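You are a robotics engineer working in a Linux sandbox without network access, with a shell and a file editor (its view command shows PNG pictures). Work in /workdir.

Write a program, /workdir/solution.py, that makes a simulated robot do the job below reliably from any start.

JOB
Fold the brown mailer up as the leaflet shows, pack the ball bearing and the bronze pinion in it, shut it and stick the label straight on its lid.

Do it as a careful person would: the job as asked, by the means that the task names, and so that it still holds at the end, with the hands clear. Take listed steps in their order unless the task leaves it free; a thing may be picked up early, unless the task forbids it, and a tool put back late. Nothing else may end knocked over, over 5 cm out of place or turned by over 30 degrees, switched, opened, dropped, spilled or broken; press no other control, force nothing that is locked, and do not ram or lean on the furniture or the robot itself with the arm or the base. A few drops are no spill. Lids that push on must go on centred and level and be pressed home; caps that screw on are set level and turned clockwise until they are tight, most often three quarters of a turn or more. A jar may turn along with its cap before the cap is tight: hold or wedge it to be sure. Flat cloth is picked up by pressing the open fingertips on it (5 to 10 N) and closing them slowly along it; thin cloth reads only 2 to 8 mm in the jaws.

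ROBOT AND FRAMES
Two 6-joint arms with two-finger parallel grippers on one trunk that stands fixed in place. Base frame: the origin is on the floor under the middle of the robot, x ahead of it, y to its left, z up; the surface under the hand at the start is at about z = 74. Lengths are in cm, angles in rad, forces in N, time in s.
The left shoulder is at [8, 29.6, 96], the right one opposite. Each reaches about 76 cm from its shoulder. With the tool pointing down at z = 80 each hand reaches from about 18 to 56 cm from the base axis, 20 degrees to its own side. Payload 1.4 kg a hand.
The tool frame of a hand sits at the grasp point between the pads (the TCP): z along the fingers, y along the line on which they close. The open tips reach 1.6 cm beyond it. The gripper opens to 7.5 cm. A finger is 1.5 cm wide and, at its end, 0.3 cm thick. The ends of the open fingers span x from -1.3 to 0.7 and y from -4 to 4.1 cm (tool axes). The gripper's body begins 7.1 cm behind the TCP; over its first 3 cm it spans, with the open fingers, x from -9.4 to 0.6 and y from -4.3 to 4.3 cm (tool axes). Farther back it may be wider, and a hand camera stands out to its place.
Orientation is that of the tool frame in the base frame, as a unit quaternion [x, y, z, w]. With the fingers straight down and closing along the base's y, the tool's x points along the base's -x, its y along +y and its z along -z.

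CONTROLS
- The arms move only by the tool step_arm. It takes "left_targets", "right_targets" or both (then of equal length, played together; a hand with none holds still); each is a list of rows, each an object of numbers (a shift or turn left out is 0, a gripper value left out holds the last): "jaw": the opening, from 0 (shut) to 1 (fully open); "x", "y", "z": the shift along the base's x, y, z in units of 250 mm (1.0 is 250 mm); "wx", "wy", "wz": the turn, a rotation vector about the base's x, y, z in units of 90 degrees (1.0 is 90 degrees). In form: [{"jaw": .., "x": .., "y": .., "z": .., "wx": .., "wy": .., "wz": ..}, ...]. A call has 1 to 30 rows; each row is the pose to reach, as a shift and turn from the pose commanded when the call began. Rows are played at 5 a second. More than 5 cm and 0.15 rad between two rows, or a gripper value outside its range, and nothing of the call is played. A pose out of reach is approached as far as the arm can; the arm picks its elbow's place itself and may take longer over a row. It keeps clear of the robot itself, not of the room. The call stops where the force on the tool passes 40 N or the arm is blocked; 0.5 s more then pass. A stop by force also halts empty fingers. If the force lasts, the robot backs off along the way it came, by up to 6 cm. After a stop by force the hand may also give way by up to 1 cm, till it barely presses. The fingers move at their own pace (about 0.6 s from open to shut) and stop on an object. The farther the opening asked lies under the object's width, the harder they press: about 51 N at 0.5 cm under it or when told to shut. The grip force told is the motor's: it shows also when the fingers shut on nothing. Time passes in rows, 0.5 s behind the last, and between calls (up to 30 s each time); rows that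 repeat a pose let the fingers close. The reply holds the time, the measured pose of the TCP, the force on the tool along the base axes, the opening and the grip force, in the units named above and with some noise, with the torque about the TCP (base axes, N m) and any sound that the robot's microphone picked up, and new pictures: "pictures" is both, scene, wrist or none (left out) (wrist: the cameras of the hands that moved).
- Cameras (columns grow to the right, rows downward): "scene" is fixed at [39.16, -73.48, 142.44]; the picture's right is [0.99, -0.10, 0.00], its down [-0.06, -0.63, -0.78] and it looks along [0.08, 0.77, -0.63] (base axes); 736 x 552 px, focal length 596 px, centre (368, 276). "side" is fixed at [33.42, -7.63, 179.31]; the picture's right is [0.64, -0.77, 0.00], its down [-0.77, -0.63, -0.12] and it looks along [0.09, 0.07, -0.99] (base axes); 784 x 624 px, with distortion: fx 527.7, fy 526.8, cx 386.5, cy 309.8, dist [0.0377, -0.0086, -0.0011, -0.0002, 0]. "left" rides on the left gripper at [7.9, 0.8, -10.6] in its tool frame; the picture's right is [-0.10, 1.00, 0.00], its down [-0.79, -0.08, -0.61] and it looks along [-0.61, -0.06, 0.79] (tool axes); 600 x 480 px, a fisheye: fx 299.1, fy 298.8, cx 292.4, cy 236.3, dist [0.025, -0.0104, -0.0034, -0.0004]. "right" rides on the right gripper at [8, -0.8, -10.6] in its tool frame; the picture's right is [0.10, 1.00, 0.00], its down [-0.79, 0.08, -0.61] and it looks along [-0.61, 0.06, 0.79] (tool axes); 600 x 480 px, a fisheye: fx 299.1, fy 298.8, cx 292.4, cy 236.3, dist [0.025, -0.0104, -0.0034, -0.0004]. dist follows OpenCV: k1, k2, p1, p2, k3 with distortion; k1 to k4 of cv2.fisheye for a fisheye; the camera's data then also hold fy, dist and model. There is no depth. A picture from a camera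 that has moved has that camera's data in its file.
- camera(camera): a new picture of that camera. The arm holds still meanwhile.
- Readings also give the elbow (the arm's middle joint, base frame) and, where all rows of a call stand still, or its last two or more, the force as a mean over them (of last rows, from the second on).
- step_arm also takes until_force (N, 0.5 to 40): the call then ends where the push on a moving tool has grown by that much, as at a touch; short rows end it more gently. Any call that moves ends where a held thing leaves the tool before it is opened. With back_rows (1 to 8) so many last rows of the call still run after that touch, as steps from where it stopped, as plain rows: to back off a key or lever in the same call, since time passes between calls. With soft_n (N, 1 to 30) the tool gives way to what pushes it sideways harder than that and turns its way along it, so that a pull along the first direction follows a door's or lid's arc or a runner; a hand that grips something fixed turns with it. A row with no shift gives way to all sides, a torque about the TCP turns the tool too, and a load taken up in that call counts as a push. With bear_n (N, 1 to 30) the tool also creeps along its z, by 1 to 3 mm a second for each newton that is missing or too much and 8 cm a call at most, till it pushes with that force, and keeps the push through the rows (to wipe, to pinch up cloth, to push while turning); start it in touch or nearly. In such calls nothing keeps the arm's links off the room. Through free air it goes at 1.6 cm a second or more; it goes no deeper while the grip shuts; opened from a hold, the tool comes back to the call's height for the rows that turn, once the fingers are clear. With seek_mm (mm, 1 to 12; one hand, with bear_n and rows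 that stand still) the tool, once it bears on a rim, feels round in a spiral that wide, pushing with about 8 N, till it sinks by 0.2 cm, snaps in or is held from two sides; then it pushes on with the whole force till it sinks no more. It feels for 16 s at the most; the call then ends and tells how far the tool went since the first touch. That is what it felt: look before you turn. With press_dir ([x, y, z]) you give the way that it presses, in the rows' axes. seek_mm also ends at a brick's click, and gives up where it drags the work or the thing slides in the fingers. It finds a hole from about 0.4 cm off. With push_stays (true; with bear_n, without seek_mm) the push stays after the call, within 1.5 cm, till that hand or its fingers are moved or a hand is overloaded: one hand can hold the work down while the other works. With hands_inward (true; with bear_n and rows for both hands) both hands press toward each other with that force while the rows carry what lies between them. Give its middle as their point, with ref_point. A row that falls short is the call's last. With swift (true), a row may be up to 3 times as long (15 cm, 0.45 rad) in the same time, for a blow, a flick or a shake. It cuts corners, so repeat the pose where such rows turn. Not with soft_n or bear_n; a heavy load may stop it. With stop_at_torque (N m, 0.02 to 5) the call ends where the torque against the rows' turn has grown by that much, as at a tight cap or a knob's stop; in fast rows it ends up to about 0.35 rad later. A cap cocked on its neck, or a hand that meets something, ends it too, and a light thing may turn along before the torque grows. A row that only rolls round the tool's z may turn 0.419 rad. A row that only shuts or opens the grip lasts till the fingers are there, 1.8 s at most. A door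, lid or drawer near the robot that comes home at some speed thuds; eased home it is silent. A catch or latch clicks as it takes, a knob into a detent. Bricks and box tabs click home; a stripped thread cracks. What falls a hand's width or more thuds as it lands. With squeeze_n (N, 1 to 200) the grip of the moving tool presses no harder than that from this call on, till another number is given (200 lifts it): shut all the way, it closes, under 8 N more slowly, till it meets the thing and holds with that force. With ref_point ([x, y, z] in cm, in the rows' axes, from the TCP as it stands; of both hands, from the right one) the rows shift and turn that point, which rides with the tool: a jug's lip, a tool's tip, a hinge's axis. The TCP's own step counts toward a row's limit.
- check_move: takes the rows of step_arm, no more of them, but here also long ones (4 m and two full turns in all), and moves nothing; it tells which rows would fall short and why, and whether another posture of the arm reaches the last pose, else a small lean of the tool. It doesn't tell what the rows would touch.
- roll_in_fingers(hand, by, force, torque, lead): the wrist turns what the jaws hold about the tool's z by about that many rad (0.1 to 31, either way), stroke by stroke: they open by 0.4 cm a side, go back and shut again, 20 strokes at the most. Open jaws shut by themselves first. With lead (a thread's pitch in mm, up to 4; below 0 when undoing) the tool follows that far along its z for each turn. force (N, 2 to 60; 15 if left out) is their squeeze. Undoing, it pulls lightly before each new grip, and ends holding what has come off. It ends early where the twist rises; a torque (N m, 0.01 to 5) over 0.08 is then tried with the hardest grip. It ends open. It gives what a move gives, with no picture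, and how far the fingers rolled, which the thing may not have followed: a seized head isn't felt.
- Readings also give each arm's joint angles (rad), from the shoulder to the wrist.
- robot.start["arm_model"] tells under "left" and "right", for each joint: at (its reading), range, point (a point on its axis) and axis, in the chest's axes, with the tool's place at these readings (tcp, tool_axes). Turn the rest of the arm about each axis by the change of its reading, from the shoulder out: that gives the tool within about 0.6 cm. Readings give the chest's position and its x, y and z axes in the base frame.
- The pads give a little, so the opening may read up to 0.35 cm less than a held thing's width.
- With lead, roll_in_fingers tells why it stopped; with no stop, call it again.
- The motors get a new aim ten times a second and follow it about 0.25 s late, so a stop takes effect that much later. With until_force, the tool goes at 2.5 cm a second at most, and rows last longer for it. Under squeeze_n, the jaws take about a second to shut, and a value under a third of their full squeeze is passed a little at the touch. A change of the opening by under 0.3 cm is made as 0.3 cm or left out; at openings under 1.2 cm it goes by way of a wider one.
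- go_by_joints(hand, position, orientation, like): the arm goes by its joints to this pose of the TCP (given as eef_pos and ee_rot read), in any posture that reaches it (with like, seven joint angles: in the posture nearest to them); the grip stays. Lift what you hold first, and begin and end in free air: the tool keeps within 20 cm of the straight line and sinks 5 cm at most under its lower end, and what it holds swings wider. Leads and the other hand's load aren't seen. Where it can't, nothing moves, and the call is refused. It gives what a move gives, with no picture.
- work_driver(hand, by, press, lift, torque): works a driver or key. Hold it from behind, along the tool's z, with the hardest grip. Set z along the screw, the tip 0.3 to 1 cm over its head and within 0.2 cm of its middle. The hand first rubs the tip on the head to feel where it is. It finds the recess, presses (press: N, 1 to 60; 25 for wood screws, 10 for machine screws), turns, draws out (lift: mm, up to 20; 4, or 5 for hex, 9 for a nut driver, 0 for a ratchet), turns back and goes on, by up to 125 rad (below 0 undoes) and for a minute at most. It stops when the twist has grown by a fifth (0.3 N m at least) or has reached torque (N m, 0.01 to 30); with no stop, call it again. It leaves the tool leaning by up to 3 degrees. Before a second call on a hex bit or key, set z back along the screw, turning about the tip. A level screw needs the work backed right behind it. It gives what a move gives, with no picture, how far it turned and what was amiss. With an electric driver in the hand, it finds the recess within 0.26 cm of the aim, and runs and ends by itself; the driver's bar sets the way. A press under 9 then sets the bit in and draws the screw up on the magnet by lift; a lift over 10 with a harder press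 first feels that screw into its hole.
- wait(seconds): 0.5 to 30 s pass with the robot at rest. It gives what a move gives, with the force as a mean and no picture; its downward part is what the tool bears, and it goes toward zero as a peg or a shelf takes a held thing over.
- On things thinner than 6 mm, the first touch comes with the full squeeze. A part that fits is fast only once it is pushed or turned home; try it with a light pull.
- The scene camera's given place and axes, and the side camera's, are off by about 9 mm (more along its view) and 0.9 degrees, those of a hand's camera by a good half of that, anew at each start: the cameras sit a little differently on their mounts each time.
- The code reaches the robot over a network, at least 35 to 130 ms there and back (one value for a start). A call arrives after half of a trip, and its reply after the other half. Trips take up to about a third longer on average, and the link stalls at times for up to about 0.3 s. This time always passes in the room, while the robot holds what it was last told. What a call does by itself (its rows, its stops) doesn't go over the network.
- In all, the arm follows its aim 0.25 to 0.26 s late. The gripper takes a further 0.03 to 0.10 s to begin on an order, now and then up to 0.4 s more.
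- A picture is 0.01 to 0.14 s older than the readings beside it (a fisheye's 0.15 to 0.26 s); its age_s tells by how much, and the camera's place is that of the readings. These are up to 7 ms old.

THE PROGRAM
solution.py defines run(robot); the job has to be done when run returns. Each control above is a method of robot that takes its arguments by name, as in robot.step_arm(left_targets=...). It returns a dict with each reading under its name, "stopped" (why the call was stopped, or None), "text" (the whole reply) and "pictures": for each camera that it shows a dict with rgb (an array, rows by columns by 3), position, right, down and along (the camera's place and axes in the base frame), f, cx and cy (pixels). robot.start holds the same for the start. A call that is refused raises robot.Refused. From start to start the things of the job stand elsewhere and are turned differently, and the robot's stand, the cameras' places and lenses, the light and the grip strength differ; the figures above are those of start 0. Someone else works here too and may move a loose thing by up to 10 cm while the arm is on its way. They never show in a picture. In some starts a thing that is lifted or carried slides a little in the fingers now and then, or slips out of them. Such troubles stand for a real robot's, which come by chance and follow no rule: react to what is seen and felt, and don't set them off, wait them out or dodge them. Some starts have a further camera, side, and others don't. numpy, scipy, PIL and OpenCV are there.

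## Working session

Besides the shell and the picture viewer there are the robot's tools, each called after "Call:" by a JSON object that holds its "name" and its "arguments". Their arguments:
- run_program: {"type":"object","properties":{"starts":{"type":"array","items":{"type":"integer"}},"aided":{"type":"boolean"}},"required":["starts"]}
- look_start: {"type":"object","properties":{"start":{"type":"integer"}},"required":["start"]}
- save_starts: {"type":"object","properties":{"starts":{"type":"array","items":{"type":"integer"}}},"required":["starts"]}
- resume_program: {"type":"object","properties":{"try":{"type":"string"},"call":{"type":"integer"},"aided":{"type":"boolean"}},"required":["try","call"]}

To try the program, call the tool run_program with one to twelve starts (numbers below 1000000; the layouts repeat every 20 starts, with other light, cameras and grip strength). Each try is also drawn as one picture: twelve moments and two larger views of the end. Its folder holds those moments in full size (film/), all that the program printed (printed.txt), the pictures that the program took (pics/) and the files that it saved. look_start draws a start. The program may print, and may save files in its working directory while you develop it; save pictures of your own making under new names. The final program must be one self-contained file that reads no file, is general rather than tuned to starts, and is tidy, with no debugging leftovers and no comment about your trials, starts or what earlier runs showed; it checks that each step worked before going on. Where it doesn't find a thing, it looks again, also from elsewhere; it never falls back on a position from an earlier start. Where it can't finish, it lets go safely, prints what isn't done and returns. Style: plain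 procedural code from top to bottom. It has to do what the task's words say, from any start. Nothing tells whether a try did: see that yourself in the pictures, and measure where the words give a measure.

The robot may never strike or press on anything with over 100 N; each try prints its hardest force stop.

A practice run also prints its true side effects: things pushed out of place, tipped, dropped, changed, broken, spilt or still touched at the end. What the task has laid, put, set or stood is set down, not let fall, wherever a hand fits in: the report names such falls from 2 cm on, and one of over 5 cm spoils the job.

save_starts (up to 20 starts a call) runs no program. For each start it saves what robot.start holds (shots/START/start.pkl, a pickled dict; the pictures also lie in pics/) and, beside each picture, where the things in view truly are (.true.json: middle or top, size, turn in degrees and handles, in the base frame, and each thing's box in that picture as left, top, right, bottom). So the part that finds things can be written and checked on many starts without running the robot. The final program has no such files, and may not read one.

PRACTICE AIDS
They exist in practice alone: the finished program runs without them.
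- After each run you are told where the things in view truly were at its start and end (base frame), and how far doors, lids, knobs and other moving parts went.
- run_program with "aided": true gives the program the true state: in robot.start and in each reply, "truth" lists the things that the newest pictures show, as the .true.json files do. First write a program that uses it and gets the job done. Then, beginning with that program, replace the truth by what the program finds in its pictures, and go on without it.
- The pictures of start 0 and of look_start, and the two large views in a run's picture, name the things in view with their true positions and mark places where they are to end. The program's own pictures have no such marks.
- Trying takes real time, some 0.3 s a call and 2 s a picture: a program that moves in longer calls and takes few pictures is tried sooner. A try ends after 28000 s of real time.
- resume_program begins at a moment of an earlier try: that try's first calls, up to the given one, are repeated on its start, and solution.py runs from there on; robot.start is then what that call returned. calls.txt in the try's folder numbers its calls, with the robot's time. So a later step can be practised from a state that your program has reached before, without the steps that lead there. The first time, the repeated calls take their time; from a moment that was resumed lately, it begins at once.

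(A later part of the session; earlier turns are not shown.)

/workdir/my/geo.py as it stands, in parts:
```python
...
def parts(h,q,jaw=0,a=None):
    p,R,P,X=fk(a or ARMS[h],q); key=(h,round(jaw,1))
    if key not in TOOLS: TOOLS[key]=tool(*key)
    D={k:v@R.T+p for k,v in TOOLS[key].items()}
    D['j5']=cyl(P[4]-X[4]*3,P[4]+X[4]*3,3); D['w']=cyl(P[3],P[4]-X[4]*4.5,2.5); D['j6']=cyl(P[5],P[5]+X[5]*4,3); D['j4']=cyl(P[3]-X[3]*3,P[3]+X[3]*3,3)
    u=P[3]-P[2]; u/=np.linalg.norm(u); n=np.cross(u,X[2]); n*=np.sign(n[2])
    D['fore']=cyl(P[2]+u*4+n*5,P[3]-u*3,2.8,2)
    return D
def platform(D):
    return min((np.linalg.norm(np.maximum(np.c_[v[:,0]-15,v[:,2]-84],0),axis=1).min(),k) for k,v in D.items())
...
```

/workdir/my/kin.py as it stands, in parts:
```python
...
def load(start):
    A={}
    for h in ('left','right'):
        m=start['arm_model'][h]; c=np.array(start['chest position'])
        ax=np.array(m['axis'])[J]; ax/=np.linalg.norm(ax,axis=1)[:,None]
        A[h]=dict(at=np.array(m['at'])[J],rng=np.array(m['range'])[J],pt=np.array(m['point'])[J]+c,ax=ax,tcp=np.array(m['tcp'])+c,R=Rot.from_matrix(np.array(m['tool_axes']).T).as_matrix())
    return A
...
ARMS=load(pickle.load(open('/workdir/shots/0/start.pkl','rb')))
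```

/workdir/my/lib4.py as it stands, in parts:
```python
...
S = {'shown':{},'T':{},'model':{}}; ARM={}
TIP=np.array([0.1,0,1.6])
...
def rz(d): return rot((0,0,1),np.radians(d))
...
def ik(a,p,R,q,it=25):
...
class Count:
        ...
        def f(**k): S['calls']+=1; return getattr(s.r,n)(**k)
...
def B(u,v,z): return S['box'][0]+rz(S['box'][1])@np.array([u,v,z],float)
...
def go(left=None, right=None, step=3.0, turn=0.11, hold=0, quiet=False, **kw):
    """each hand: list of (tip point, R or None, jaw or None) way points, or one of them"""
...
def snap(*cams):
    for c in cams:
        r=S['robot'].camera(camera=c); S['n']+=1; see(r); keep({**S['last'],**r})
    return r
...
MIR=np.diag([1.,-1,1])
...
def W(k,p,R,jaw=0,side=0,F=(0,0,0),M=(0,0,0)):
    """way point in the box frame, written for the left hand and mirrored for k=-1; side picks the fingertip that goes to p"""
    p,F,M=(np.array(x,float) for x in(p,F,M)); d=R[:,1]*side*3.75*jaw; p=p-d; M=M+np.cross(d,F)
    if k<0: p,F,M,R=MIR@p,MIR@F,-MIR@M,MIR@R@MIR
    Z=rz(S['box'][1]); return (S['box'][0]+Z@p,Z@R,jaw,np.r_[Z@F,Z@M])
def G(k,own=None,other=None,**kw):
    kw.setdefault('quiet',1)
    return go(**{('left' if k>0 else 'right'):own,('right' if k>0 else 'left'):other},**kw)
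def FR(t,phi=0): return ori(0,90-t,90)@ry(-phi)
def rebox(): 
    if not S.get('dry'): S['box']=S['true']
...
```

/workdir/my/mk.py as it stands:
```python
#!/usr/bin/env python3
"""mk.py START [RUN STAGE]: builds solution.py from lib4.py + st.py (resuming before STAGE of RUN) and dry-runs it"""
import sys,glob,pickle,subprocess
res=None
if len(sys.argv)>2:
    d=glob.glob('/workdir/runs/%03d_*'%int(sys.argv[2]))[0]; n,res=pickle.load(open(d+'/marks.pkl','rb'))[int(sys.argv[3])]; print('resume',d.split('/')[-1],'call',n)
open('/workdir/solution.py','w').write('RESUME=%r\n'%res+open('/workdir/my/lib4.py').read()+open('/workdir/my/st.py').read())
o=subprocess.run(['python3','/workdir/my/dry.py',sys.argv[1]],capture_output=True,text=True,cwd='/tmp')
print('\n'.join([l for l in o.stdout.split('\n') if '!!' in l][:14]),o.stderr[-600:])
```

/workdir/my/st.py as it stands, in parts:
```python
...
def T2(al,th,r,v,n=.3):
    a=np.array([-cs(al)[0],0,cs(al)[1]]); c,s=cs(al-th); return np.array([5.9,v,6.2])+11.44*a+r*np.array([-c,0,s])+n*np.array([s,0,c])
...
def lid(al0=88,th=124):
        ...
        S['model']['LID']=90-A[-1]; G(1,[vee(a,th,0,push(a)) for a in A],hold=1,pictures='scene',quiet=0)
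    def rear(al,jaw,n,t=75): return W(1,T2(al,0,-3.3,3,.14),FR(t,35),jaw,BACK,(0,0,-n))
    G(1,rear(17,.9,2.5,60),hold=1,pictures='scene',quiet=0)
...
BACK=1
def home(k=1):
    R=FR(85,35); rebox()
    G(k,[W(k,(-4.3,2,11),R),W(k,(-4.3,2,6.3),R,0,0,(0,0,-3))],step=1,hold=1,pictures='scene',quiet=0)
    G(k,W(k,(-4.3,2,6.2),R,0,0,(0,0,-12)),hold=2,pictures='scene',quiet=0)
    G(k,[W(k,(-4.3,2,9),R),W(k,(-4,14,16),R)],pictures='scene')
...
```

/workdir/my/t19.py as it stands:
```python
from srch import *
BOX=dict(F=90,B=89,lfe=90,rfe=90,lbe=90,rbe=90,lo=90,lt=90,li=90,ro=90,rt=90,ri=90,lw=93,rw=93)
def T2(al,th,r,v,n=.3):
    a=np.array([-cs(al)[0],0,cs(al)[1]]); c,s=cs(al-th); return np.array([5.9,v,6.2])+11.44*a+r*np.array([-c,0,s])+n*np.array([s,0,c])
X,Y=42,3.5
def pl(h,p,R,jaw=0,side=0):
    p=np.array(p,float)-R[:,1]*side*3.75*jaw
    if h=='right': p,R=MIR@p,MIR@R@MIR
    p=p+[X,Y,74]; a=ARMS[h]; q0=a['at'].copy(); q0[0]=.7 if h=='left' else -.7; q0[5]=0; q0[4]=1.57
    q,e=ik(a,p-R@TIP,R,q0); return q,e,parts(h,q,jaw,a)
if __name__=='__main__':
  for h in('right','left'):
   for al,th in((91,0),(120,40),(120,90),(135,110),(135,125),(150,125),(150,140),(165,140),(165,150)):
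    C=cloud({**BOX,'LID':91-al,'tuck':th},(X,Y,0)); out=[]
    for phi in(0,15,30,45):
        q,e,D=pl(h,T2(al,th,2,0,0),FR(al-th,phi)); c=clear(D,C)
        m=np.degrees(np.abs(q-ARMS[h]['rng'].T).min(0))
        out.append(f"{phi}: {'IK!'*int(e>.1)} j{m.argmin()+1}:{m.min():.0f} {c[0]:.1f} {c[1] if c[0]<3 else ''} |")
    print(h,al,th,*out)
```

Call:
{"name": "resume_program", "arguments": {"try": "048_start2", "call": 135, "aided": true}}

```text
start 2: the program ran to its end; ended at 355 s after 15 calls; force stops 0; side effects: rp box lid is still touched; rp box flap is still touched; picture: runs/052_start2/film.png
truly, at the start (base frame, cm): brown mailer middle [43.0, -0.7, 74.1], turned -83.0 degrees; ball bearing middle [45.4, 35.4, 76.0], turned -93.0 degrees; brown mailer inside top [43.4, -0.7, 74.3], turned -83.0 degrees; bronze pinion middle [55.4, 35.0, 76.0], turned -93.0 degrees; label middle [47.3, -33.3, 81.5], turned -70.0 degrees; brown mailer right front ear middle [35.6, -13.3, 74.1], turned to -0.0 degrees (shut 90.0, open 0.0); brown mailer front wall middle [34.1, -1.8, 74.1], turned to 0.0 degrees (shut 90.0, open 0.0); brown mailer right outer wall middle [44.4, -13.0, 74.1], turned to -0.0 degrees (shut 90.0, open 0.0); brown mailer right wall top middle [44.8, -16.4, 74.1], turned to 0.0 degrees (shut 90.0, open 0.0); brown mailer right inner wall middle [45.2, -19.7, 74.1], turned to 0.0 degrees (shut 90.0, open 0.0); brown mailer left front ear middle [32.9, 9.8, 74.1], turned to -0.0 degrees (shut 90.0, open 0.0); brown mailer right back ear middle [53.1, -11.2, 74.1], turned to 0.0 degrees (shut 90.0, open 0.0); brown mailer back wall middle [51.9, 0.3, 74.1], turned to -0.0 degrees (shut 90.0, open 0.0); brown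 mailer left outer wall middle [41.5, 11.6, 74.1], turned to -0.0 degrees (shut 90.0, open 0.0); label feeder middle [51.5, -31.7, 77.7], turned -70.0 degrees; brown mailer left wall top middle [41.1, 15.0, 74.1], turned to 0.0 degrees (shut 90.0, open 0.0)
truly, at the end (base frame, cm): brown mailer middle [37.3, 13.4, 75.0], turned -89.0 degrees; ball bearing middle [39.0, 16.1, 76.2], turned -100.0 degrees; brown mailer inside top [37.7, 13.4, 75.2], turned -89.0 degrees; bronze pinion middle [35.5, 11.0, 75.7], turned -99.0 degrees; label middle [47.3, -33.3, 81.5], turned -70.0 degrees; brown mailer tuck flap middle [38.0, 12.8, 91.5], turned to 104.3 degrees (shut 90.0, open 0.0); brown mailer lid middle [41.6, 13.0, 87.1], turned to 8.4 degrees (shut 90.0, open 0.0); brown mailer left lid wing middle [39.2, 21.0, 87.0], turned to 94.2 degrees (shut 90.0, open 0.0); brown mailer left wall top middle [36.7, 22.2, 81.4], turned to 90.3 degrees (shut 90.0, open 0.0); brown mailer right lid wing middle [39.5, 5.0, 86.4], turned to 93.7 degrees (shut 90.0, open 0.0); brown mailer back wall middle [43.0, 13.4, 78.5], turned to 89.6 degrees (shut 90.0, open 0.0); brown mailer left inner wall middle [37.0, 21.9, 78.4], turned to 89.0 degrees (shut 90.0, open 0.0); brown mailer left outer wall middle [37.0, 22.7, 78.4], turned to 89.5 degrees (shut 90.0, open 0.0); brown mailer front wall middle [31.2, 13.2, 77.5], turned to 89.5 degrees (shut 90.0, open 0.0); brown mailer right wall top middle [37.0, 4.2, 80.7], turned to 89.8 degrees (shut 90.0, open 0.0); brown mailer right inner wall middle [37.3, 4.7, 77.7], turned to 89.6 degrees (shut 90.0, open 0.0)
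truly, parts that move: brown mailer right front ear turns from 90 (shut) to 0 (open) degrees: -0 at the start, -0 to -0 on the way, -0 at the end; brown mailer front wall turns from 90 (shut) to 0 (open) degrees: 0 at the start, 0 to 89.5 on the way, 89.5 at the end; brown mailer right outer wall turns from 90 (shut) to 0 (open) degrees: -0 at the start, -0 to 89.6 on the way, 89.5 at the end; brown mailer right wall top turns from 90 (shut) to 0 (open) degrees: 0 at the start, 0 to 90 on the way, 89.8 at the end; brown mailer right inner wall turns from 90 (shut) to 0 (open) degrees: 0 at the start, 0 to 89.6 on the way, 89.6 at the end; brown mailer left front ear turns from 90 (shut) to 0 (open) degrees: -0 at the start, -0 to 89.5 on the way, 89.5 at the end; brown mailer right back ear turns from 90 (shut) to 0 (open) degrees: 0 at the start, 0 to 0 on the way, 0 at the end; brown mailer back wall turns from 90 (shut) to 0 (open) degrees: -0 at the start, -0 to 91.3 on the way, 89.6 at the end
== 23 tuck @ 135
137 l [-2.5  7.3  5.9] got [-3.   7.5  5.3] F [-0.3, 0.2, 15.8]
137 r [ 6.1  0.  19.6] got [ 6.   0.1 19.5] F [-3.0, -1.3, -0.7] 0.21
138 r [10.4 -0.  17.6] got [10.8 -0.1 18.1] F [-0.1, 2.3, 2.7] 0.21
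   TRUE [40.8, 3.4, 74.1] 1 t0 tuck=67 lt=91 LID=-21 B=85 
139 r [13.8  0.  12.2] got [13.9 -0.1 12.6] F [-1.9, 0.0, 3.9] 0.21
   TRUE [40.8, 3.4, 74.1] 1 t0 tuck=138 LID=-50 
140 r [ 2.9 -0.  17.9] got [ 2.6  0.4 17.9] F [1.6, 6.2, 0.9] 0.21
   TRUE [40.8, 3.4, 74.1] 1 t0 tuck=73 LID=6 B=91 
   TRUE [40.8, 3.4, 74.1] 1 t0 LID=-5 
== 24 lid @ 142
   TRUE [40.8, 3.4, 74.1] 1 t0 LID=-3 
144 l [ 4.1  3.  15. ] got [ 4.1  2.9 15.4] F [-1.4, 0.6, 2.7] 3.65
   TRUE [40.8, 3.4, 74.1] 1 t0 tuck=117 LID=2 
145 l [-0.3  3.  12.7] got [-0.4  2.6 12.9] F [2.5, -1.2, 2.3] 3.38
   TRUE [40.7, 3.5, 74.1] 1 t0 tuck=125 LID=35 
146 l [-2.9  3.   7.8] got [-3.3  2.4  7.7] F [-0.1, -1.3, 3.7] 3.4
   TRUE [40.7, 3.5, 74.1] 1 t0 tuck=123 LID=71 
147 l [-4.8  3.   7. ] got [-3.3  2.2  8.9] F [0.7, -0.2, 1.8] 6.87
   TRUE [40.8, 3.5, 74.1] 1 t0 tuck=78 LID=54 
148 l [-5.3  3.   4.9] got [-2.2  1.5  8.4] F [-4.8, 2.6, 12.3] 6.97
   TRUE [41.8, 2.7, 74.1] 2 t0 tuck=76 LID=58 B=88 
149 l [-5.3  3.   4.9] got [-2.8  1.8  7.3] F [-0.9, -0.8, 16.3] 6.99
   TRUE [41.8, 2.7, 74.1] 2 t0 
   TRUE [37.3, 13.4, 75.0] 1 t5 tuck=104 LID=8
```

```bash
cd /workdir; python3 my/mont.py 52 scene -6: 3 1.6 200,130,520,400
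```

```text
/workdir/runs/052_start2 13
(864, 1536, 3)
```

View /workdir/my/a.png

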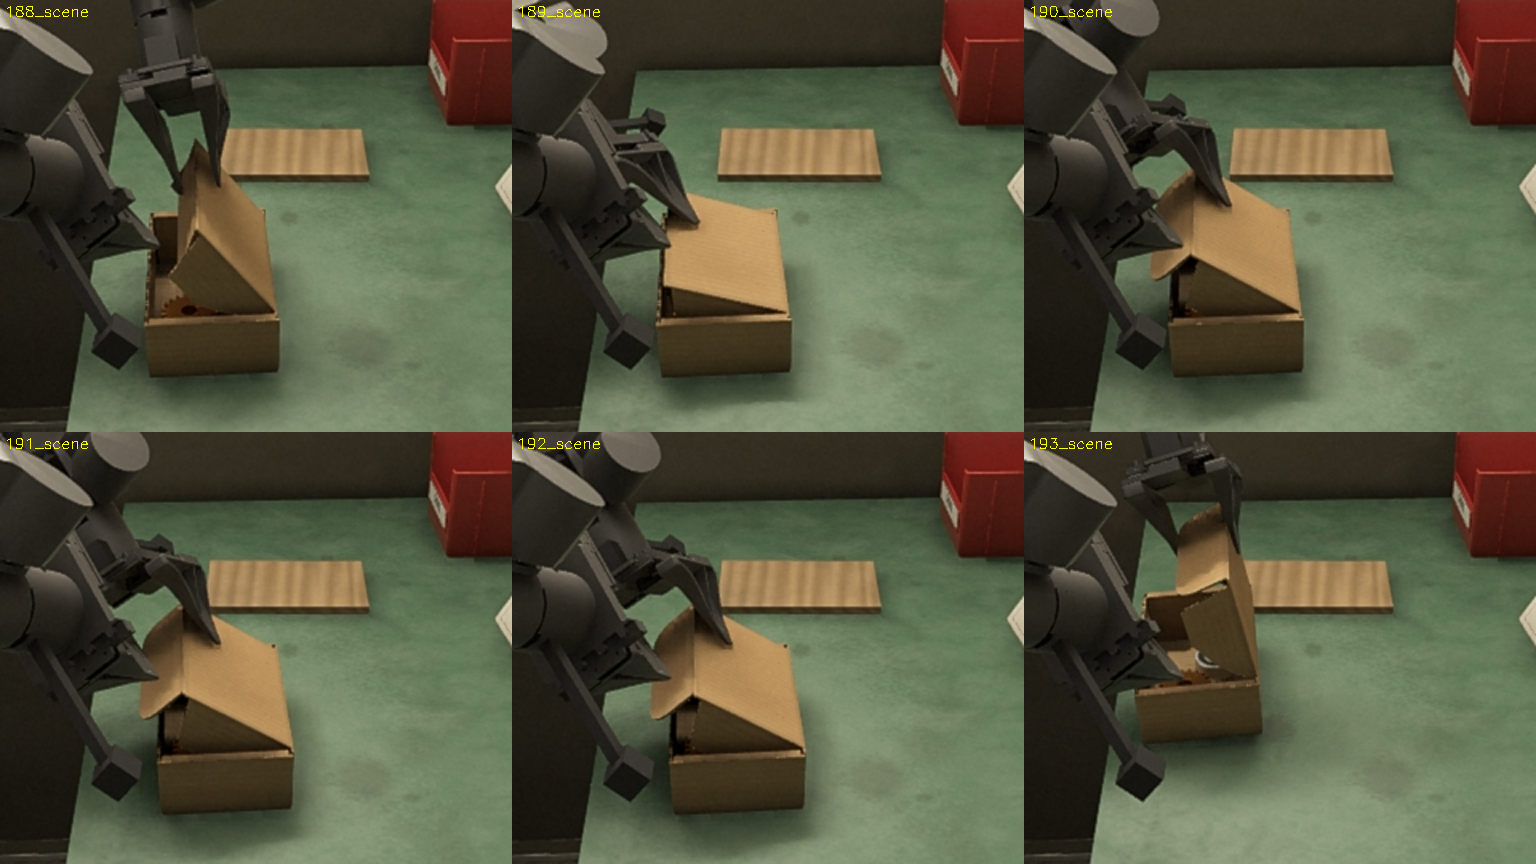

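```bash
cd /workdir/my && python3 - <<'E'
s=open('st.py').read()
a=s.index('    def rear('); b=s.index('BACK=1')
new='''def shut():
    def rear(al,w,n,t=88): return W(1,T2(al,0,-3.4,3,.14),FR(t,35),w/7.5,1,(0,0,-n))
    G(1,[rear(19,3.6,3,55),rear(17,4,3,65),rear(15,4.8,3,75),rear(13,6.5,3,86)],hold=1,pictures='scene',quiet=0)
    G(1,[rear(a,6.5,4) for a in(10,7,4,0)],hold=1,pictures='scene',quiet=0); G(1,rear(0,6.5,10),hold=2,pictures='scene',quiet=0)
    G(1,[rear(5,6.5,0),rear(20,6.5,0)],pictures='scene'); G(1,[W(1,(-4,8,16),FR(85,35),.9),W(1,(-4,16,18),FR(85,35),.9)],pictures='scene')
'''
s=s[:a]+new+s[b+7:]
s=s.replace('(lid,)]','(lid,),(shut,)]')
open('st.py','w').write(s)
E
python3 mk.py 2 52 24
```

```text
resume 052_start2 call 142
 
```

Call:
{"name": "resume_program", "arguments": {"try": "052_start2", "call": 142, "aided": true}}

```text
start 2: the program ran to its end; ended at 355 s after 9 calls; force stops 0; side effects: none; picture: runs/053_start2/film.png
truly, at the start (base frame, cm): brown mailer middle [43.0, -0.7, 74.1], turned -83.0 degrees; ball bearing middle [45.4, 35.4, 76.0], turned -93.0 degrees; brown mailer inside top [43.4, -0.7, 74.3], turned -83.0 degrees; bronze pinion middle [55.4, 35.0, 76.0], turned -93.0 degrees; label middle [47.3, -33.3, 81.5], turned -70.0 degrees; brown mailer right front ear middle [35.6, -13.3, 74.1], turned to -0.0 degrees (shut 90.0, open 0.0); brown mailer front wall middle [34.1, -1.8, 74.1], turned to 0.0 degrees (shut 90.0, open 0.0); brown mailer right outer wall middle [44.4, -13.0, 74.1], turned to -0.0 degrees (shut 90.0, open 0.0); brown mailer right wall top middle [44.8, -16.4, 74.1], turned to 0.0 degrees (shut 90.0, open 0.0); brown mailer right inner wall middle [45.2, -19.7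, 74.1], turned to 0.0 degrees (shut 90.0, open 0.0); brown mailer left front ear middle [32.9, 9.8, 74.1], turned to -0.0 degrees (shut 90.0, open 0.0); brown mailer right back ear middle [53.1, -11.2, 74.1], turned to 0.0 degrees (shut 90.0, open 0.0); brown mailer back wall middle [51.9, 0.3, 74.1], turned to -0.0 degrees (shut 90.0, open 0.0); brown mailer left outer wall middle [41.5, 11.6, 74.1], turned to -0.0 degrees (shut 90.0, open 0.0); label feeder middle [51.5, -31.7, 77.7], turned -70.0 degrees; brown mailer left wall top middle [41.1, 15.0, 74.1], turned to 0.0 degrees (shut 90.0, open 0.0)
truly, at the end (base frame, cm): brown mailer middle [40.9, 3.5, 74.1], turned -89.0 degrees; ball bearing middle [42.3, 6.4, 75.1], turned -100.0 degrees; brown mailer inside top [41.3, 3.5, 74.3], turned -89.0 degrees; bronze pinion middle [38.6, 1.6, 75.1], turned -99.0 degrees; label middle [47.3, -33.3, 81.5], turned -70.0 degrees; brown mailer left wall top middle [40.8, 12.5, 80.2], turned to 90.6 degrees (shut 90.0, open 0.0); brown mailer right wall top middle [40.9, -5.5, 80.3], turned to 90.0 degrees (shut 90.0, open 0.0); brown mailer left outer wall middle [40.8, 12.9, 77.2], turned to 89.6 degrees (shut 90.0, open 0.0); brown mailer left lid wing middle [40.8, 11.5, 77.8], turned to 94.3 degrees (shut 90.0, open 0.0); brown mailer left inner wall middle [40.8, 12.1, 77.2], turned to 88.7 degrees (shut 90.0, open 0.0); brown mailer right front ear middle [37.6, -5.5, 77.1], turned to 89.5 degrees (shut 90.0, open 0.0); brown mailer right outer wall middle [41.0, -5.9, 77.2], turned to 89.5 degrees (shut 90.0, open 0.0); brown mailer right lid wing middle [41.0, -4.5, 77.8], turned to 93.9 degrees (shut 90.0, open 0.0); brown mailer right inner wall middle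 [40.9, -5.1, 77.3], turned to 89.4 degrees (shut 90.0, open 0.0); brown mailer lid middle [40.9, 3.5, 80.0], turned to 91.0 degrees (shut 90.0, open 0.0); brown mailer front wall middle [34.9, 3.4, 77.2], turned to 89.1 degrees (shut 90.0, open 0.0)
truly, parts that move: brown mailer right front ear turns from 90 (shut) to 0 (open) degrees: -0 at the start, -0 to 89.5 on the way, 89.5 at the end; brown mailer front wall turns from 90 (shut) to 0 (open) degrees: 0 at the start, 0 to 89.5 on the way, 89.1 at the end; brown mailer right outer wall turns from 90 (shut) to 0 (open) degrees: -0 at the start, -0 to 89.5 on the way, 89.5 at the end; brown mailer right wall top turns from 90 (shut) to 0 (open) degrees: 0 at the start, 0 to 90 on the way, 90 at the end; brown mailer right inner wall turns from 90 (shut) to 0 (open) degrees: 0 at the start, 0 to 89.4 on the way, 89.4 at the end; brown mailer left front ear turns from 90 (shut) to 0 (open) degrees: -0 at the start, -0 to 89.5 on the way, 89.5 at the end; brown mailer right back ear turns from 90 (shut) to 0 (open) degrees: 0 at the start, 0 to 0 on the way, 0 at the end; brown mailer back wall turns from 90 (shut) to 0 (open) degrees: -0 at the start, -0 to 91.3 on the way, 91.3 at the end
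== 24 lid @ 142
   TRUE [40.8, 3.4, 74.1] 1 t0 LID=-3 
144 l [ 4.1  3.  15. ] got [ 4.1  2.8 15.4] F [-5.3, 0.5, 2.3] 3.51
   TRUE [40.8, 3.4, 74.1] 1 t0 tuck=118 LID=3 
145 l [-0.3  3.  12.7] got [-0.6  2.6 12.9] F [2.4, -1.4, 2.2] 3.53
   TRUE [40.8, 3.4, 74.1] 1 t0 tuck=121 LID=36 
146 l [-2.9  3.   7.8] got [-3.5  2.4  7.6] F [0.2, -0.6, 4.3] 3.55
   TRUE [40.8, 3.4, 74.1] 1 t0 tuck=118 LID=71 
== 25 shut @ 146
147 l [-5.1  3.   7.9] got [-4.5  3.2  7.7] F [0.0, 1.0, 2.1] 6.55
   TRUE [40.9, 3.5, 74.1] 1 t0 tuck=100 LID=77 
148 l [-5.4  3.   6.2] got [-4.9  3.2  6. ] F [2.5, 0.8, 4.2] 6.53
   TRUE [40.9, 3.5, 74.1] 1 t0 tuck=88 LID=91 
149 l [-5.4  3.   6.2] got [-5.2  3.4  5.8] F [1.4, 0.3, 8.3] 6.55
   TRUE [40.9, 3.5, 74.1] 1 t0 
   TRUE [40.9, 3.5, 74.1] 1 t0 
   TRUE [40.9, 3.5, 74.1] 1 t0
```

```bash
cd /workdir && cp my/st.py my/st_053.py; python3 my/mont.py 53 scene -1: 1 2.4 200,150,560,552; cp my/a.png my/b.png; python3 - <<'E'
import cv2,glob,numpy as np,json
ims=[]
for n in (0,2,5,9,13,17):
    im=cv2.imread(f'/workdir/shots/{n}/pics/'+sorted(f.split('/')[-1] for f in glob.glob(f'/workdir/shots/{n}/pics/*scene.png'))[0])
    t=[t for t in json.load(open(glob.glob(f'/workdir/shots/{n}/pics/*scene.true.json')[0]))['things'] if t['name'].startswith('label')]
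    print(n,[(x['name'],x['centre'],x['yaw'],x['size']) for x in t])
    b=t[0]['box']; cx,cy=(b[0]+b[2])//2,(b[1]+b[3])//2
    im=cv2.copyMakeBorder(im,100,100,100,100,0); ims.append(cv2.resize(im[cy+30:cy+190,cx+20:cx+200],None,fx=2.6,fy=2.6,interpolation=cv2.INTER_CUBIC))
cv2.imwrite('/workdir/my/a.png',np.vstack([np.hstack(ims[:3]),np.hstack(ims[3:])]))
E
```

```text
/workdir/runs/053_start2 10
(965, 864, 3)
0 [('label', [47.6, -33.5, 81.5], -54.0, [5.7, 7.6, 0.0])]
2 [('label', [47.3, -33.3, 81.5], -70.0, [5.7, 7.6, 0.0]), ('label feeder', [51.5, -31.7, 77.7], -70.0, [12.0, 11.8, 7.5])]
5 [('label', [48.8, -28.5, 81.5], -112.0, [5.7, 7.6, 0.0])]
9 [('label', [49.3, -34.4, 81.5], -78.0, [5.7, 7.6, 0.0])]
13 [('label', [43.4, -33.5, 81.5], -83.0, [5.7, 7.6, 0.0]), ('label feeder', [47.8, -32.9, 77.7], -83.0, [12.0, 11.8, 7.5])]
17 [('label', [48.4, -31.7, 81.5], -84.0, [5.7, 7.6, 0.0])]
```

View /workdir/my/b.png

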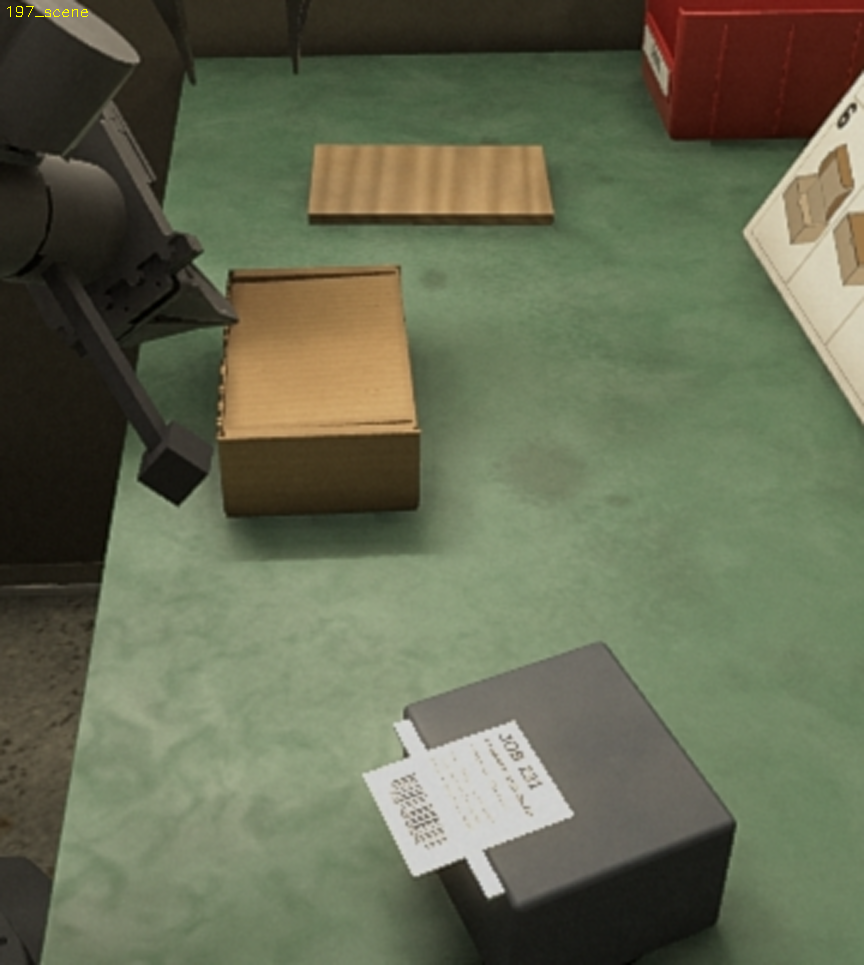

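View /workdir/my/a.png

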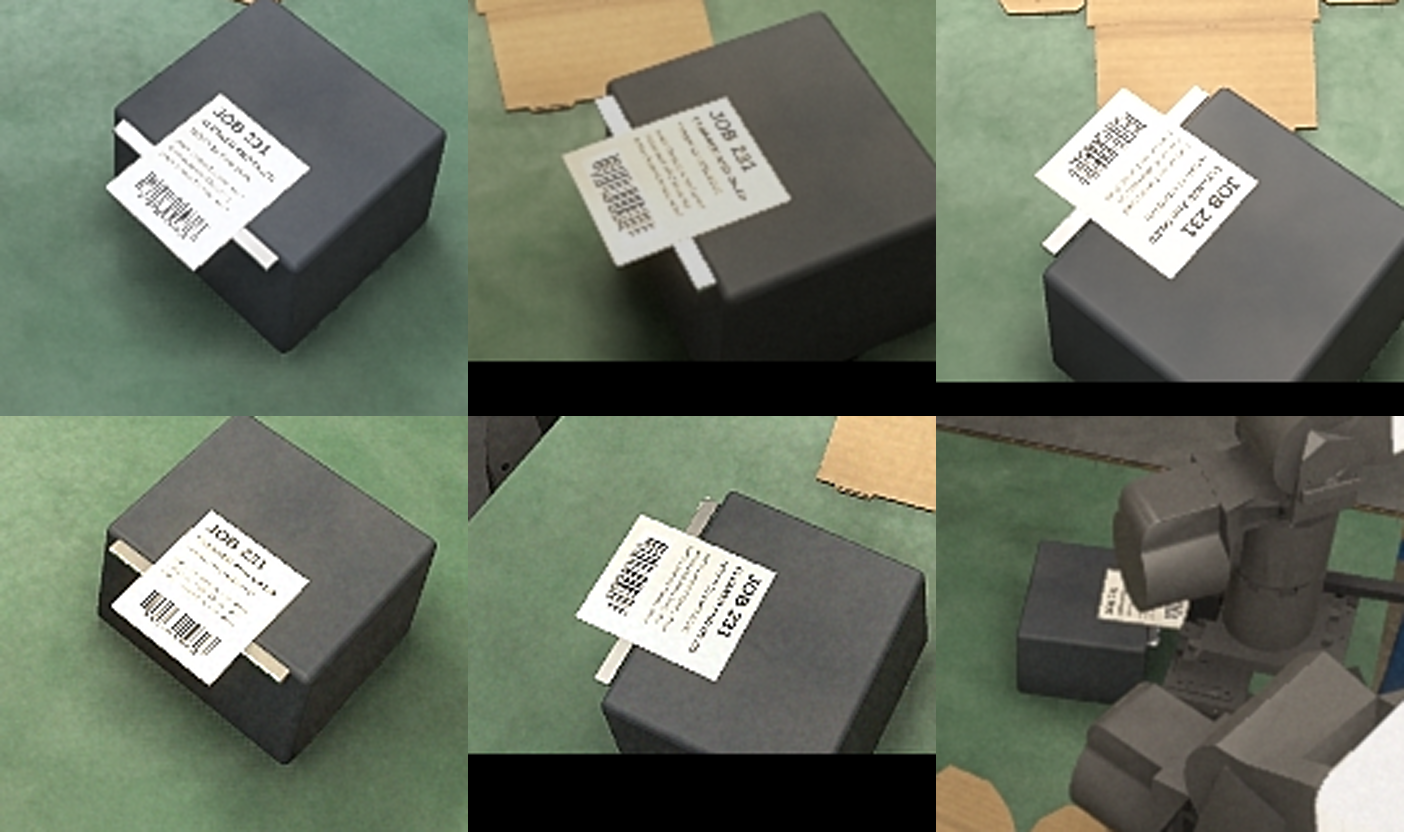

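```bash
cd /workdir && ls runs/00[1-5]*/ | head -40; ls my/*.png my/*.jpg 2>/dev/null; cat > my/t21.py <<'E'
from t19 import *
for name,p,azs in(('feeder near',(40,-33.5,81.5),(-30,0,36)),('feeder far',(47,-27,81.5),(-30,0,36)),('box',(38,1.4,81),(0,15,30)),('box up',(38,1.4,86),(0,15,30))):
  for az in azs:
    out=[]
    for t in(5,15,25,35):
        R=rz(az)@MIR@FR(t)@MIR; a=ARMS['right']; q0=a['at'].copy(); q0[0]=0; q0[5]=0; q0[4]=1.57
        q,e=ik(a,np.array(p)-R@TIP,R,q0); D=parts('right',q,.3,a); m=np.degrees(np.abs(q-a['rng'].T).min(0))
        out.append(f"{t}: {'IK!'*int(e>.1)} j{m.argmin()+1}:{m.min():.0f} p{platform(D)[0]:.1f} |")
    print(name,az,*out)
E
cd my; python3 t21.py
```

```text
runs/002_start2/:
calls.txt
film
film.png
pics
printed.txt
solution.py

runs/003_start2/:
calls.txt
film
film.png
pics
printed.txt
solution.py

runs/004_start2/:
calls.txt
film
film.png
pics
printed.txt
solution.py

runs/005_start2/:
calls.txt
film
film.png
log.pkl
pics
printed.txt
solution.py
my/a.png
my/b.png
my/sc_0.png
my/sc_12.png
my/sc_16.png
my/sc_4.png
my/sc_8.png
feeder near -30 5: IK! j4:0 p0.1 | 15: IK! j4:0 p4.2 | 25:  j3:17 p8.6 | 35:  j3:21 p11.0 |
feeder near 0 5: IK! j2:0 p0.0 | 15: IK! j3:0 p0.6 | 25: IK! j4:0 p5.7 | 35:  j3:6 p9.8 |
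feeder near 36 5: IK! j4:0 p0.4 | 15: IK! j6:0 p3.6 | 25: IK! j6:0 p8.0 | 35: IK! j6:0 p10.1 |
feeder far -30 5: IK! j4:0 p8.1 | 15:  j4:23 p10.5 | 25:  j5:38 p14.2 | 35:  j3:44 p17.5 |
feeder far 0 5: IK! j4:0 p0.5 | 15: IK! j4:0 p4.9 | 25:  j4:14 p8.9 | 35:  j3:25 p13.3 |
feeder far 36 5: IK! j4:0 p1.3 | 15: IK! j4:0 p6.2 | 25:  j6:6 p10.2 | 35:  j6:2 p14.4 |
box 0 5:  j4:12 p0.0 | 15:  j5:24 p3.1 | 25:  j5:32 p6.1 | 35:  j5:40 p8.3 |
box 15 5: IK! j4:0 p0.0 | 15:  j4:20 p1.7 | 25:  j4:43 p5.4 | 35:  j3:49 p7.7 |
box 30 5: IK! j4:0 p0.0 | 15:  j4:4 p1.0 | 25:  j4:27 p5.3 | 35:  j3:38 p8.0 |
box up 0 5:  j4:19 p2.4 | 15:  j5:24 p6.4 | 25:  j5:32 p8.9 | 35:  j5:40 p11.9 |
box up 15 5:  j4:3 p1.7 | 15:  j4:29 p5.9 | 25:  j3:44 p8.5 | 35:  j3:50 p10.6 |
box up 30 5: IK! j4:0 p1.5 | 15:  j4:15 p6.0 | 25:  j3:33 p8.4 | 35:  j3:40 p9.6 |
```

```bash
cd /workdir/my && cat > t21.py <<'E'
from t19 import *
import json,glob
a=ARMS['right']
def tr(p,az,t,phi,flip):
    R=rz(az)@MIR@FR(t,phi)@MIR
    if flip: R=R@rz(180)
    q0=a['at'].copy(); q0[0]=0; q0[5]=0; q0[4]=1.57
    q,e=ik(a,np.array(p)-R@TIP,R,q0); m=np.degrees(np.abs(q-a['rng'].T).min(0))
    return -1 if e>.1 else min(m.min(),4*platform(parts('right',q,.3,a))[0])
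L={}
for n in range(20):
    for f in glob.glob(f'/workdir/shots/{n}/pics/*.true.json'):
        for t in json.load(open(f))['things']:
            if t['name']=='label': L[n]=(np.array(t['centre']),t['yaw']+90)
for n,(c,az) in L.items():
    p=c+rz(az)@[-2.6,0,0]; res=[]
    for t in(25,30,35,40,45):
        for phi in(-40,-30,-20,0,20,30):
            for flip in(0,1):
                m=min(tr(p+d,az,t,phi,flip) for d in(rz(az)@[-3,0,0],0))
                if m>12: res.append((t,phi,flip,round(m)))
        if len(res)>2: break
    print(n,p.round(),az,res[:6])
for t in(15,20,25):
  for flip in(0,1): print('box',t,flip,[round(tr((38,1.4,80.8),0,t,phi,flip)) for phi in(-40,-30,-20,0,20,30)])
E
python3 t21.py
```

```text
0 [ 45. -35.  82.] 36.0 [(25, -20, 1, 24), (25, 0, 1, 28), (25, 20, 1, 21), (25, 30, 1, 15)]
1 [ 42. -33.  82.] 0.0 [(25, -40, 0, 24), (25, -30, 0, 15), (25, 20, 1, 16), (25, 30, 1, 26)]
2 [ 45. -34.  82.] 20.0 [(25, 0, 1, 25), (25, 20, 1, 24), (25, 30, 1, 19)]
3 [ 46. -28.  82.] -15.0 [(25, -40, 0, 17), (25, -30, 0, 22), (25, -20, 0, 30), (25, 0, 0, 20)]
4 [ 45. -32.  82.] -1.0 [(25, -40, 0, 25), (25, -40, 1, 13), (25, -30, 0, 25), (25, -20, 0, 15), (25, 20, 1, 20), (25, 30, 1, 28)]
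5 [ 46. -28.  82.] -22.0 [(25, -40, 0, 17), (25, -30, 0, 20), (25, -20, 0, 25), (25, 0, 0, 27)]
6 [ 46. -28.  82.] 22.0 [(25, 0, 1, 21), (25, 20, 1, 28), (25, 30, 1, 21)]
7 [ 48. -25.  82.] -30.0 [(25, -30, 0, 20), (25, -20, 0, 22), (25, 0, 0, 33), (25, 20, 0, 21)]
8 [ 45. -28.  82.] -9.0 [(25, -40, 0, 17), (25, -30, 0, 24), (25, -20, 0, 27)]
9 [ 47. -35.  82.] 12.0 [(25, 0, 1, 23), (25, 20, 1, 29), (25, 30, 1, 21)]
10 [ 45. -32.  82.] 30.0 [(25, 0, 1, 31), (25, 20, 1, 22), (25, 30, 1, 19)]
11 [ 44. -31.  82.] 12.0 [(25, -40, 0, 15), (25, 0, 1, 12), (25, 20, 1, 28), (25, 30, 1, 23)]
12 [ 44. -28.  82.] -20.0 [(25, -40, 0, 17), (25, -30, 0, 20), (25, -20, 0, 25), (25, 0, 0, 19)]
13 [ 41. -34.  82.] 7.0 [(25, 20, 1, 23), (25, 30, 1, 21), (30, -40, 0, 16), (30, 20, 1, 25), (30, 30, 1, 25)]
14 [ 48. -34.  82.] 22.0 [(25, -20, 1, 12), (25, 0, 1, 33), (25, 20, 1, 24), (25, 30, 1, 20)]
15 [ 46. -32.  82.] 1.0 [(25, -40, 0, 27), (25, -40, 1, 14), (25, -30, 0, 24), (25, -20, 0, 13), (25, 20, 1, 23), (25, 30, 0, 13)]
16 [ 46. -31.  82.] 32.0 [(25, -20, 1, 15), (25, 0, 1, 34), (25, 20, 1, 22), (25, 30, 1, 20)]
17 [ 46. -32.  82.] 6.0 [(25, -40, 0, 25), (25, -30, 0, 14), (25, 20, 1, 28), (25, 30, 1, 26)]
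18 [ 43. -35.  82.] 18.0 [(25, 0, 1, 21), (25, 20, 1, 23), (25, 30, 1, 19)]
19 [ 46. -34.  82.] 16.0 [(25, 0, 1, 22), (25, 20, 1, 26), (25, 30, 1, 20)]
box 15 0 [-1, 1, 12, 12, 4, -1]
box 15 1 [-1, -1, -1, 2, -1, -1]
box 20 0 [-1, 8, 17, 19, 13, 9]
box 20 1 [-1, -1, -1, -1, 3, -1]
box 25 0 [-1, 12, 21, 24, 22, 18]
box 25 1 [-1, -1, -1, -1, 7, 4]
```

```bash
cd /workdir/my && python3 - <<'E'
s=open('t21.py').read(); exec(s[:s.index('for n,(c,az) in L.items()')])
for n in(0,2,10,13,16,18,1):
    c,az=L[n]; p=c+rz(az)@[-2.6,0,0]; print(n,p.round(),az)
    for phi in(-50,-40,-30,-20): print('   ',phi,[round(min(tr(p+d,az,t,phi,0) for d in(rz(az)@[-3,0,0],0))) for t in(25,35,45,55)])
for P in((38,1.4,80.8),(42,-2,80.8),(42,-8,80.8)):
  for t in(20,30,40): print('box',P,t,[round(tr(P,0,t,phi,0)) for phi in(-50,-40,-30,-20,0)],[round(tr(P,0,t,phi,1)) for phi in(0,20,30,40)])
E
```

```text
0 [ 45. -35.  82.] 36.0
    -50 [-1, -1, 6, 3]
    -40 [-1, -1, 4, 1]
    -30 [-1, 4, 0, -1]
    -20 [0, -1, -1, -1]
2 [ 45. -34.  82.] 20.0
    -50 [-1, 18, 25, 27]
    -40 [-1, 15, 20, 23]
    -30 [-1, 11, 16, 19]
    -20 [-1, 9, 14, 14]
10 [ 45. -32.  82.] 30.0
    -50 [-1, 7, 19, 17]
    -40 [-1, 6, 16, 15]
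    -30 [-1, 9, 13, 11]
    -20 [-1, 8, 8, 7]
13 [ 41. -34.  82.] 7.0
    -50 [21, 24, 27, 30]
    -40 [12, 18, 23, 29]
    -30 [-1, 11, 16, 23]
    -20 [-1, 5, 11, 19]
16 [ 46. -31.  82.] 32.0
    -50 [-1, 5, 16, 15]
    -40 [-1, 6, 14, 12]
    -30 [-1, 10, 11, 9]
    -20 [-1, 9, 6, 4]
18 [ 43. -35.  82.] 18.0
    -50 [-1, 16, 21, 26]
    -40 [-1, 11, 15, 21]
    -30 [-1, 7, 11, 18]
    -20 [-1, 4, 10, 15]
1 [ 42. -33.  82.] 0.0
    -50 [16, 21, 25, 30]
    -40 [24, 28, 34, 38]
    -30 [15, 19, 25, 32]
    -20 [3, 12, 18, 26]
box (38, 1.4, 80.8) 20 [-1, -1, 8, 17, 19] [-1, 3, -1, -1]
box (38, 1.4, 80.8) 30 [-1, -1, 13, 26, 28] [-1, 4, 8, 7]
box (38, 1.4, 80.8) 40 [-1, -1, 12, 35, 38] [-1, -1, 3, 6]
box (42, -2, 80.8) 20 [-1, -1, 15, 18, 24] [5, 2, -1, -1]
box (42, -2, 80.8) 30 [-1, -1, 24, 27, 41] [-1, 10, 13, 12]
box (42, -2, 80.8) 40 [-1, -1, 28, 36, 49] [-1, 5, 9, 11]
box (42, -8, 80.8) 20 [-1, 15, 15, 20, 21] [9, -1, -1, -1]
box (42, -8, 80.8) 30 [-1, 22, 24, 28, 38] [5, 15, 11, 10]
box (42, -8, 80.8) 40 [-1, 20, 32, 37, 47] [1, 12, 15, 18]
```

```bash
cd /workdir/my && python3 - <<'E'
s=open('st.py').read()
new='''def LR(t,phi=-30): return MIR@FR(t,phi)@MIR
def peel():
    T=S['T'].get('label',dict(centre=[47.3,-33.3,81.5],yaw=-70)); c=np.array(T['centre']); Z=rz(T['yaw']+90); R=Z@LR(37); S['ramp']=0
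    def at(x,z,jaw): return (c+Z@[x,0,z],R,jaw)
    go(right=[W(-1,(-3,22,17),FR(45,0),.3),at(-4,7,.3),at(-5,2,.3)],quiet=1); go(right=[at(-4.8,0,.3),at(-2.6,0,.3)],step=1,hold=1,pictures='both'); go(right=at(-2.6,0,0),hold=4,pictures='scene')
    go(right=[at(-2.4,1.5,0),at(-1.8,3,0)],step=.5,hold=1,pictures='scene'); go(right=[at(-.5,5,0),at(0,8,0)],step=.7,hold=1,pictures='both')
    print(S['T'].get('label'))
def lay(U=-.3,V=-2.1):
    rebox()
    def at(x,z,t,jaw=0): return (B(U+x,V,6.2+z),rz(S['box'][1])@LR(t),jaw)
    go(right=[at(-2,8,28),at(-2.2,5,28)],hold=1,pictures='both'); print(S['T'].get('label'))
    go(right=[at(-1.8,3.2,28),at(-2.3,2,28),at(-2.6,.7,28)],step=.6,hold=1,pictures='both'); print(S['T'].get('label'))
    R=FR(80,40)
    def dab(x,y,n=6): return [W(1,(U+x,V+y,7.6),R),W(1,(U+x,V+y,6.4),R,0,0,(0,0,-n)),W(1,(U+x,V+y,6.4),R,0,0,(0,0,-n)),W(1,(U+x,V+y,7.6),R)]
    G(1,[W(1,(3,6,12),R)]+dab(2.8,0)+dab(1,0)[:3],hold=1,pictures='scene',quiet=0)
    go(right=at(-2.6,.7,28,.15),hold=3); go(right=[at(-4,.8,28,.15),at(-6.5,1,28,.15),at(-7,4,32,.15)],step=.6,pictures='both'); print(S['T'].get('label'))
    G(1,dab(1,0)[3:]+dab(-1,0)+dab(-3,0),W(-1,(-8,16,16),FR(50,0),.3),pictures='scene'); G(1,W(1,(-3,16,18),R),pictures='scene'); snap('right','left'); print(S['T'].get('label'))
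'''
s=s.replace('def home(',new+'def home(').replace('(shut,)]','(shut,),(peel,),(lay,)]')
open('st.py','w').write(s)
E
python3 mk.py 2 53 26
```

```text
resume 053_start2 call 151
!! call 157 arms 0.2 10 fm w
!! call 158 right box 0.5 10 plate LID
!! call 158 arms 0.4 0 fm j4
!! call 159 left box 1.2 18 plate LID
!! call 159 arms 0.1 18 fm fm
!! call 160 right box 0.5 3 plate LID
!! call 160 arms 0.1 0 plate plate
!! call 161 right box 0.7 0 plate LID
!! call 161 arms 0.1 4 plate fm
!! call 162 arms 0.2 0 plate fm 
```

```bash
cd /workdir/my && python3 - <<'E'
s=open('t21.py').read(); exec(s[:s.index('for n,(c,az) in L.items()')])
for n,(c,az) in sorted(L.items(),key=lambda x:x[1][1]):
    p=c+rz(az)@[-2.6,0,0]
    print(n,p.round()[:2],az,*[[round(min(tr(p+d,az,t,0,f) for d in(rz(az)@[-2.3,0,0],0))) for t in(25,30,35,40,45,50)] for f in(0,1)])
for P in((39,0,80.8),(42,-3,80.8),(44,-5,80.8)):
  for yaw in(0,15,25,35): print('box',P,yaw,*[[round(tr(P,yaw,t,0,f)) for t in(20,25,30,35)] for f in(0,1)])
E
```

```text
7 [ 48. -25.] -30.0 [34, 38, 43, 47, 51, 55] [-1, -1, -1, -1, -1, -1]
5 [ 46. -28.] -22.0 [28, 30, 32, 35, 39, 42] [11, 9, 7, 6, 5, 4]
12 [ 44. -28.] -20.0 [20, 22, 24, 27, 30, 34] [2, 7, 9, 8, 8, 7]
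3 [ 46. -28.] -15.0 [21, 23, 26, 29, 33, 37] [5, 12, 15, 16, 15, 15]
8 [ 45. -28.] -9.0 [12, 15, 18, 21, 25, 29] [-1, 7, 10, 13, 17, 22]
4 [ 45. -32.] -1.0 [1, 10, 13, 16, 20, 25] [3, 11, 14, 17, 21, 26]
1 [ 42. -33.] 0.0 [-1, 2, 4, 8, 12, 17] [-1, 6, 8, 12, 16, 20]
15 [ 46. -32.] 1.0 [2, 12, 14, 18, 22, 26] [7, 14, 17, 20, 24, 29]
17 [ 46. -32.] 6.0 [1, 10, 13, 16, 21, 25] [12, 16, 19, 22, 26, 31]
13 [ 41. -34.] 7.0 [-1, -1, 2, 5, 9, 14] [8, 9, 11, 15, 18, 23]
9 [ 47. -35.] 12.0 [7, 13, 15, 14, 13, 13] [24, 26, 28, 31, 35, 39]
11 [ 44. -31.] 12.0 [-1, 6, 9, 12, 16, 21] [13, 15, 18, 21, 25, 29]
19 [ 46. -34.] 16.0 [7, 11, 11, 10, 9, 9] [23, 25, 28, 31, 34, 38]
18 [ 43. -35.] 18.0 [5, 7, 5, 4, 3, 3] [21, 23, 26, 28, 32, 35]
2 [ 45. -34.] 20.0 [10, 7, 6, 4, 4, 3] [25, 27, 30, 33, 36, 40]
6 [ 46. -28.] 22.0 [6, 11, 14, 13, 12, 12] [22, 24, 27, 30, 34, 38]
14 [ 48. -34.] 22.0 [9, 7, 5, 3, 2, 2] [33, 35, 38, 41, 44, 48]
10 [ 45. -32.] 30.0 [2, -1, -1, -1, -1, -1] [31, 33, 36, 38, 41, 45]
16 [ 46. -31.] 32.0 [0, -1, -1, -1, -1, -1] [34, 36, 38, 41, 44, 47]
0 [ 45. -35.] 36.0 [-1, -1, -1, -1, -1, -1] [28, 33, 38, 43, 48, 52]
box (39, 0, 80.8) 0 [21, 28, 32, 36] [-1, -1, -1, -1]
box (39, 0, 80.8) 15 [15, 23, 29, 34] [10, 12, 10, 8]
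box (39, 0, 80.8) 25 [13, 21, 29, 34] [4, 17, 19, 18]
box (39, 0, 80.8) 35 [9, 20, 29, 34] [3, 15, 27, 27]
box (42, -3, 80.8) 0 [23, 32, 40, 45] [6, 2, -1, -1]
box (42, -3, 80.8) 15 [17, 26, 34, 43] [7, 16, 15, 13]
box (42, -3, 80.8) 25 [13, 24, 32, 37] [4, 16, 23, 23]
box (42, -3, 80.8) 35 [7, 19, 30, 33] [6, 17, 29, 31]
box (44, -5, 80.8) 0 [26, 35, 43, 48] [9, 6, 3, 1]
box (44, -5, 80.8) 15 [20, 29, 37, 42] [7, 19, 18, 17]
box (44, -5, 80.8) 25 [12, 23, 34, 37] [5, 17, 26, 26]
box (44, -5, 80.8) 35 [7, 18, 30, 31] [8, 19, 31, 34]
```

```bash
cd /workdir/my && python3 - <<'E'
s=open('st.py').read()
s=s.replace("def LR(t,phi=-30)","def LR(t,phi=0)").replace("R=Z@LR(37)","R=Z@LR(29)").replace("R=FR(80,40)\n","R=FR(95,55)\n")
s=s.replace("dab(2.8,0)+dab(1,0)[:3]","dab(2.8,0)[:3]").replace("dab(1,0)[3:]+dab(-1,0)+dab(-3,0),W(-1,(-8,16,16),FR(50,0),.3),pictures='scene')","dab(2.8,0)[3:],W(-1,(-8,20,16),FR(50,0),.3),pictures='scene'); G(1,dab(1,0)+dab(-1,0)+dab(-3,0))").replace("[W(1,(3,6,12),R)]","[W(1,(4,16,14),R),W(1,(4,4,10),R)]")
open('st.py','w').write(s)
E
python3 mk.py 2 53 26
```

```text
resume 053_start2 call 151
!! call 163 left box 0.6 15 plate tuck 
```

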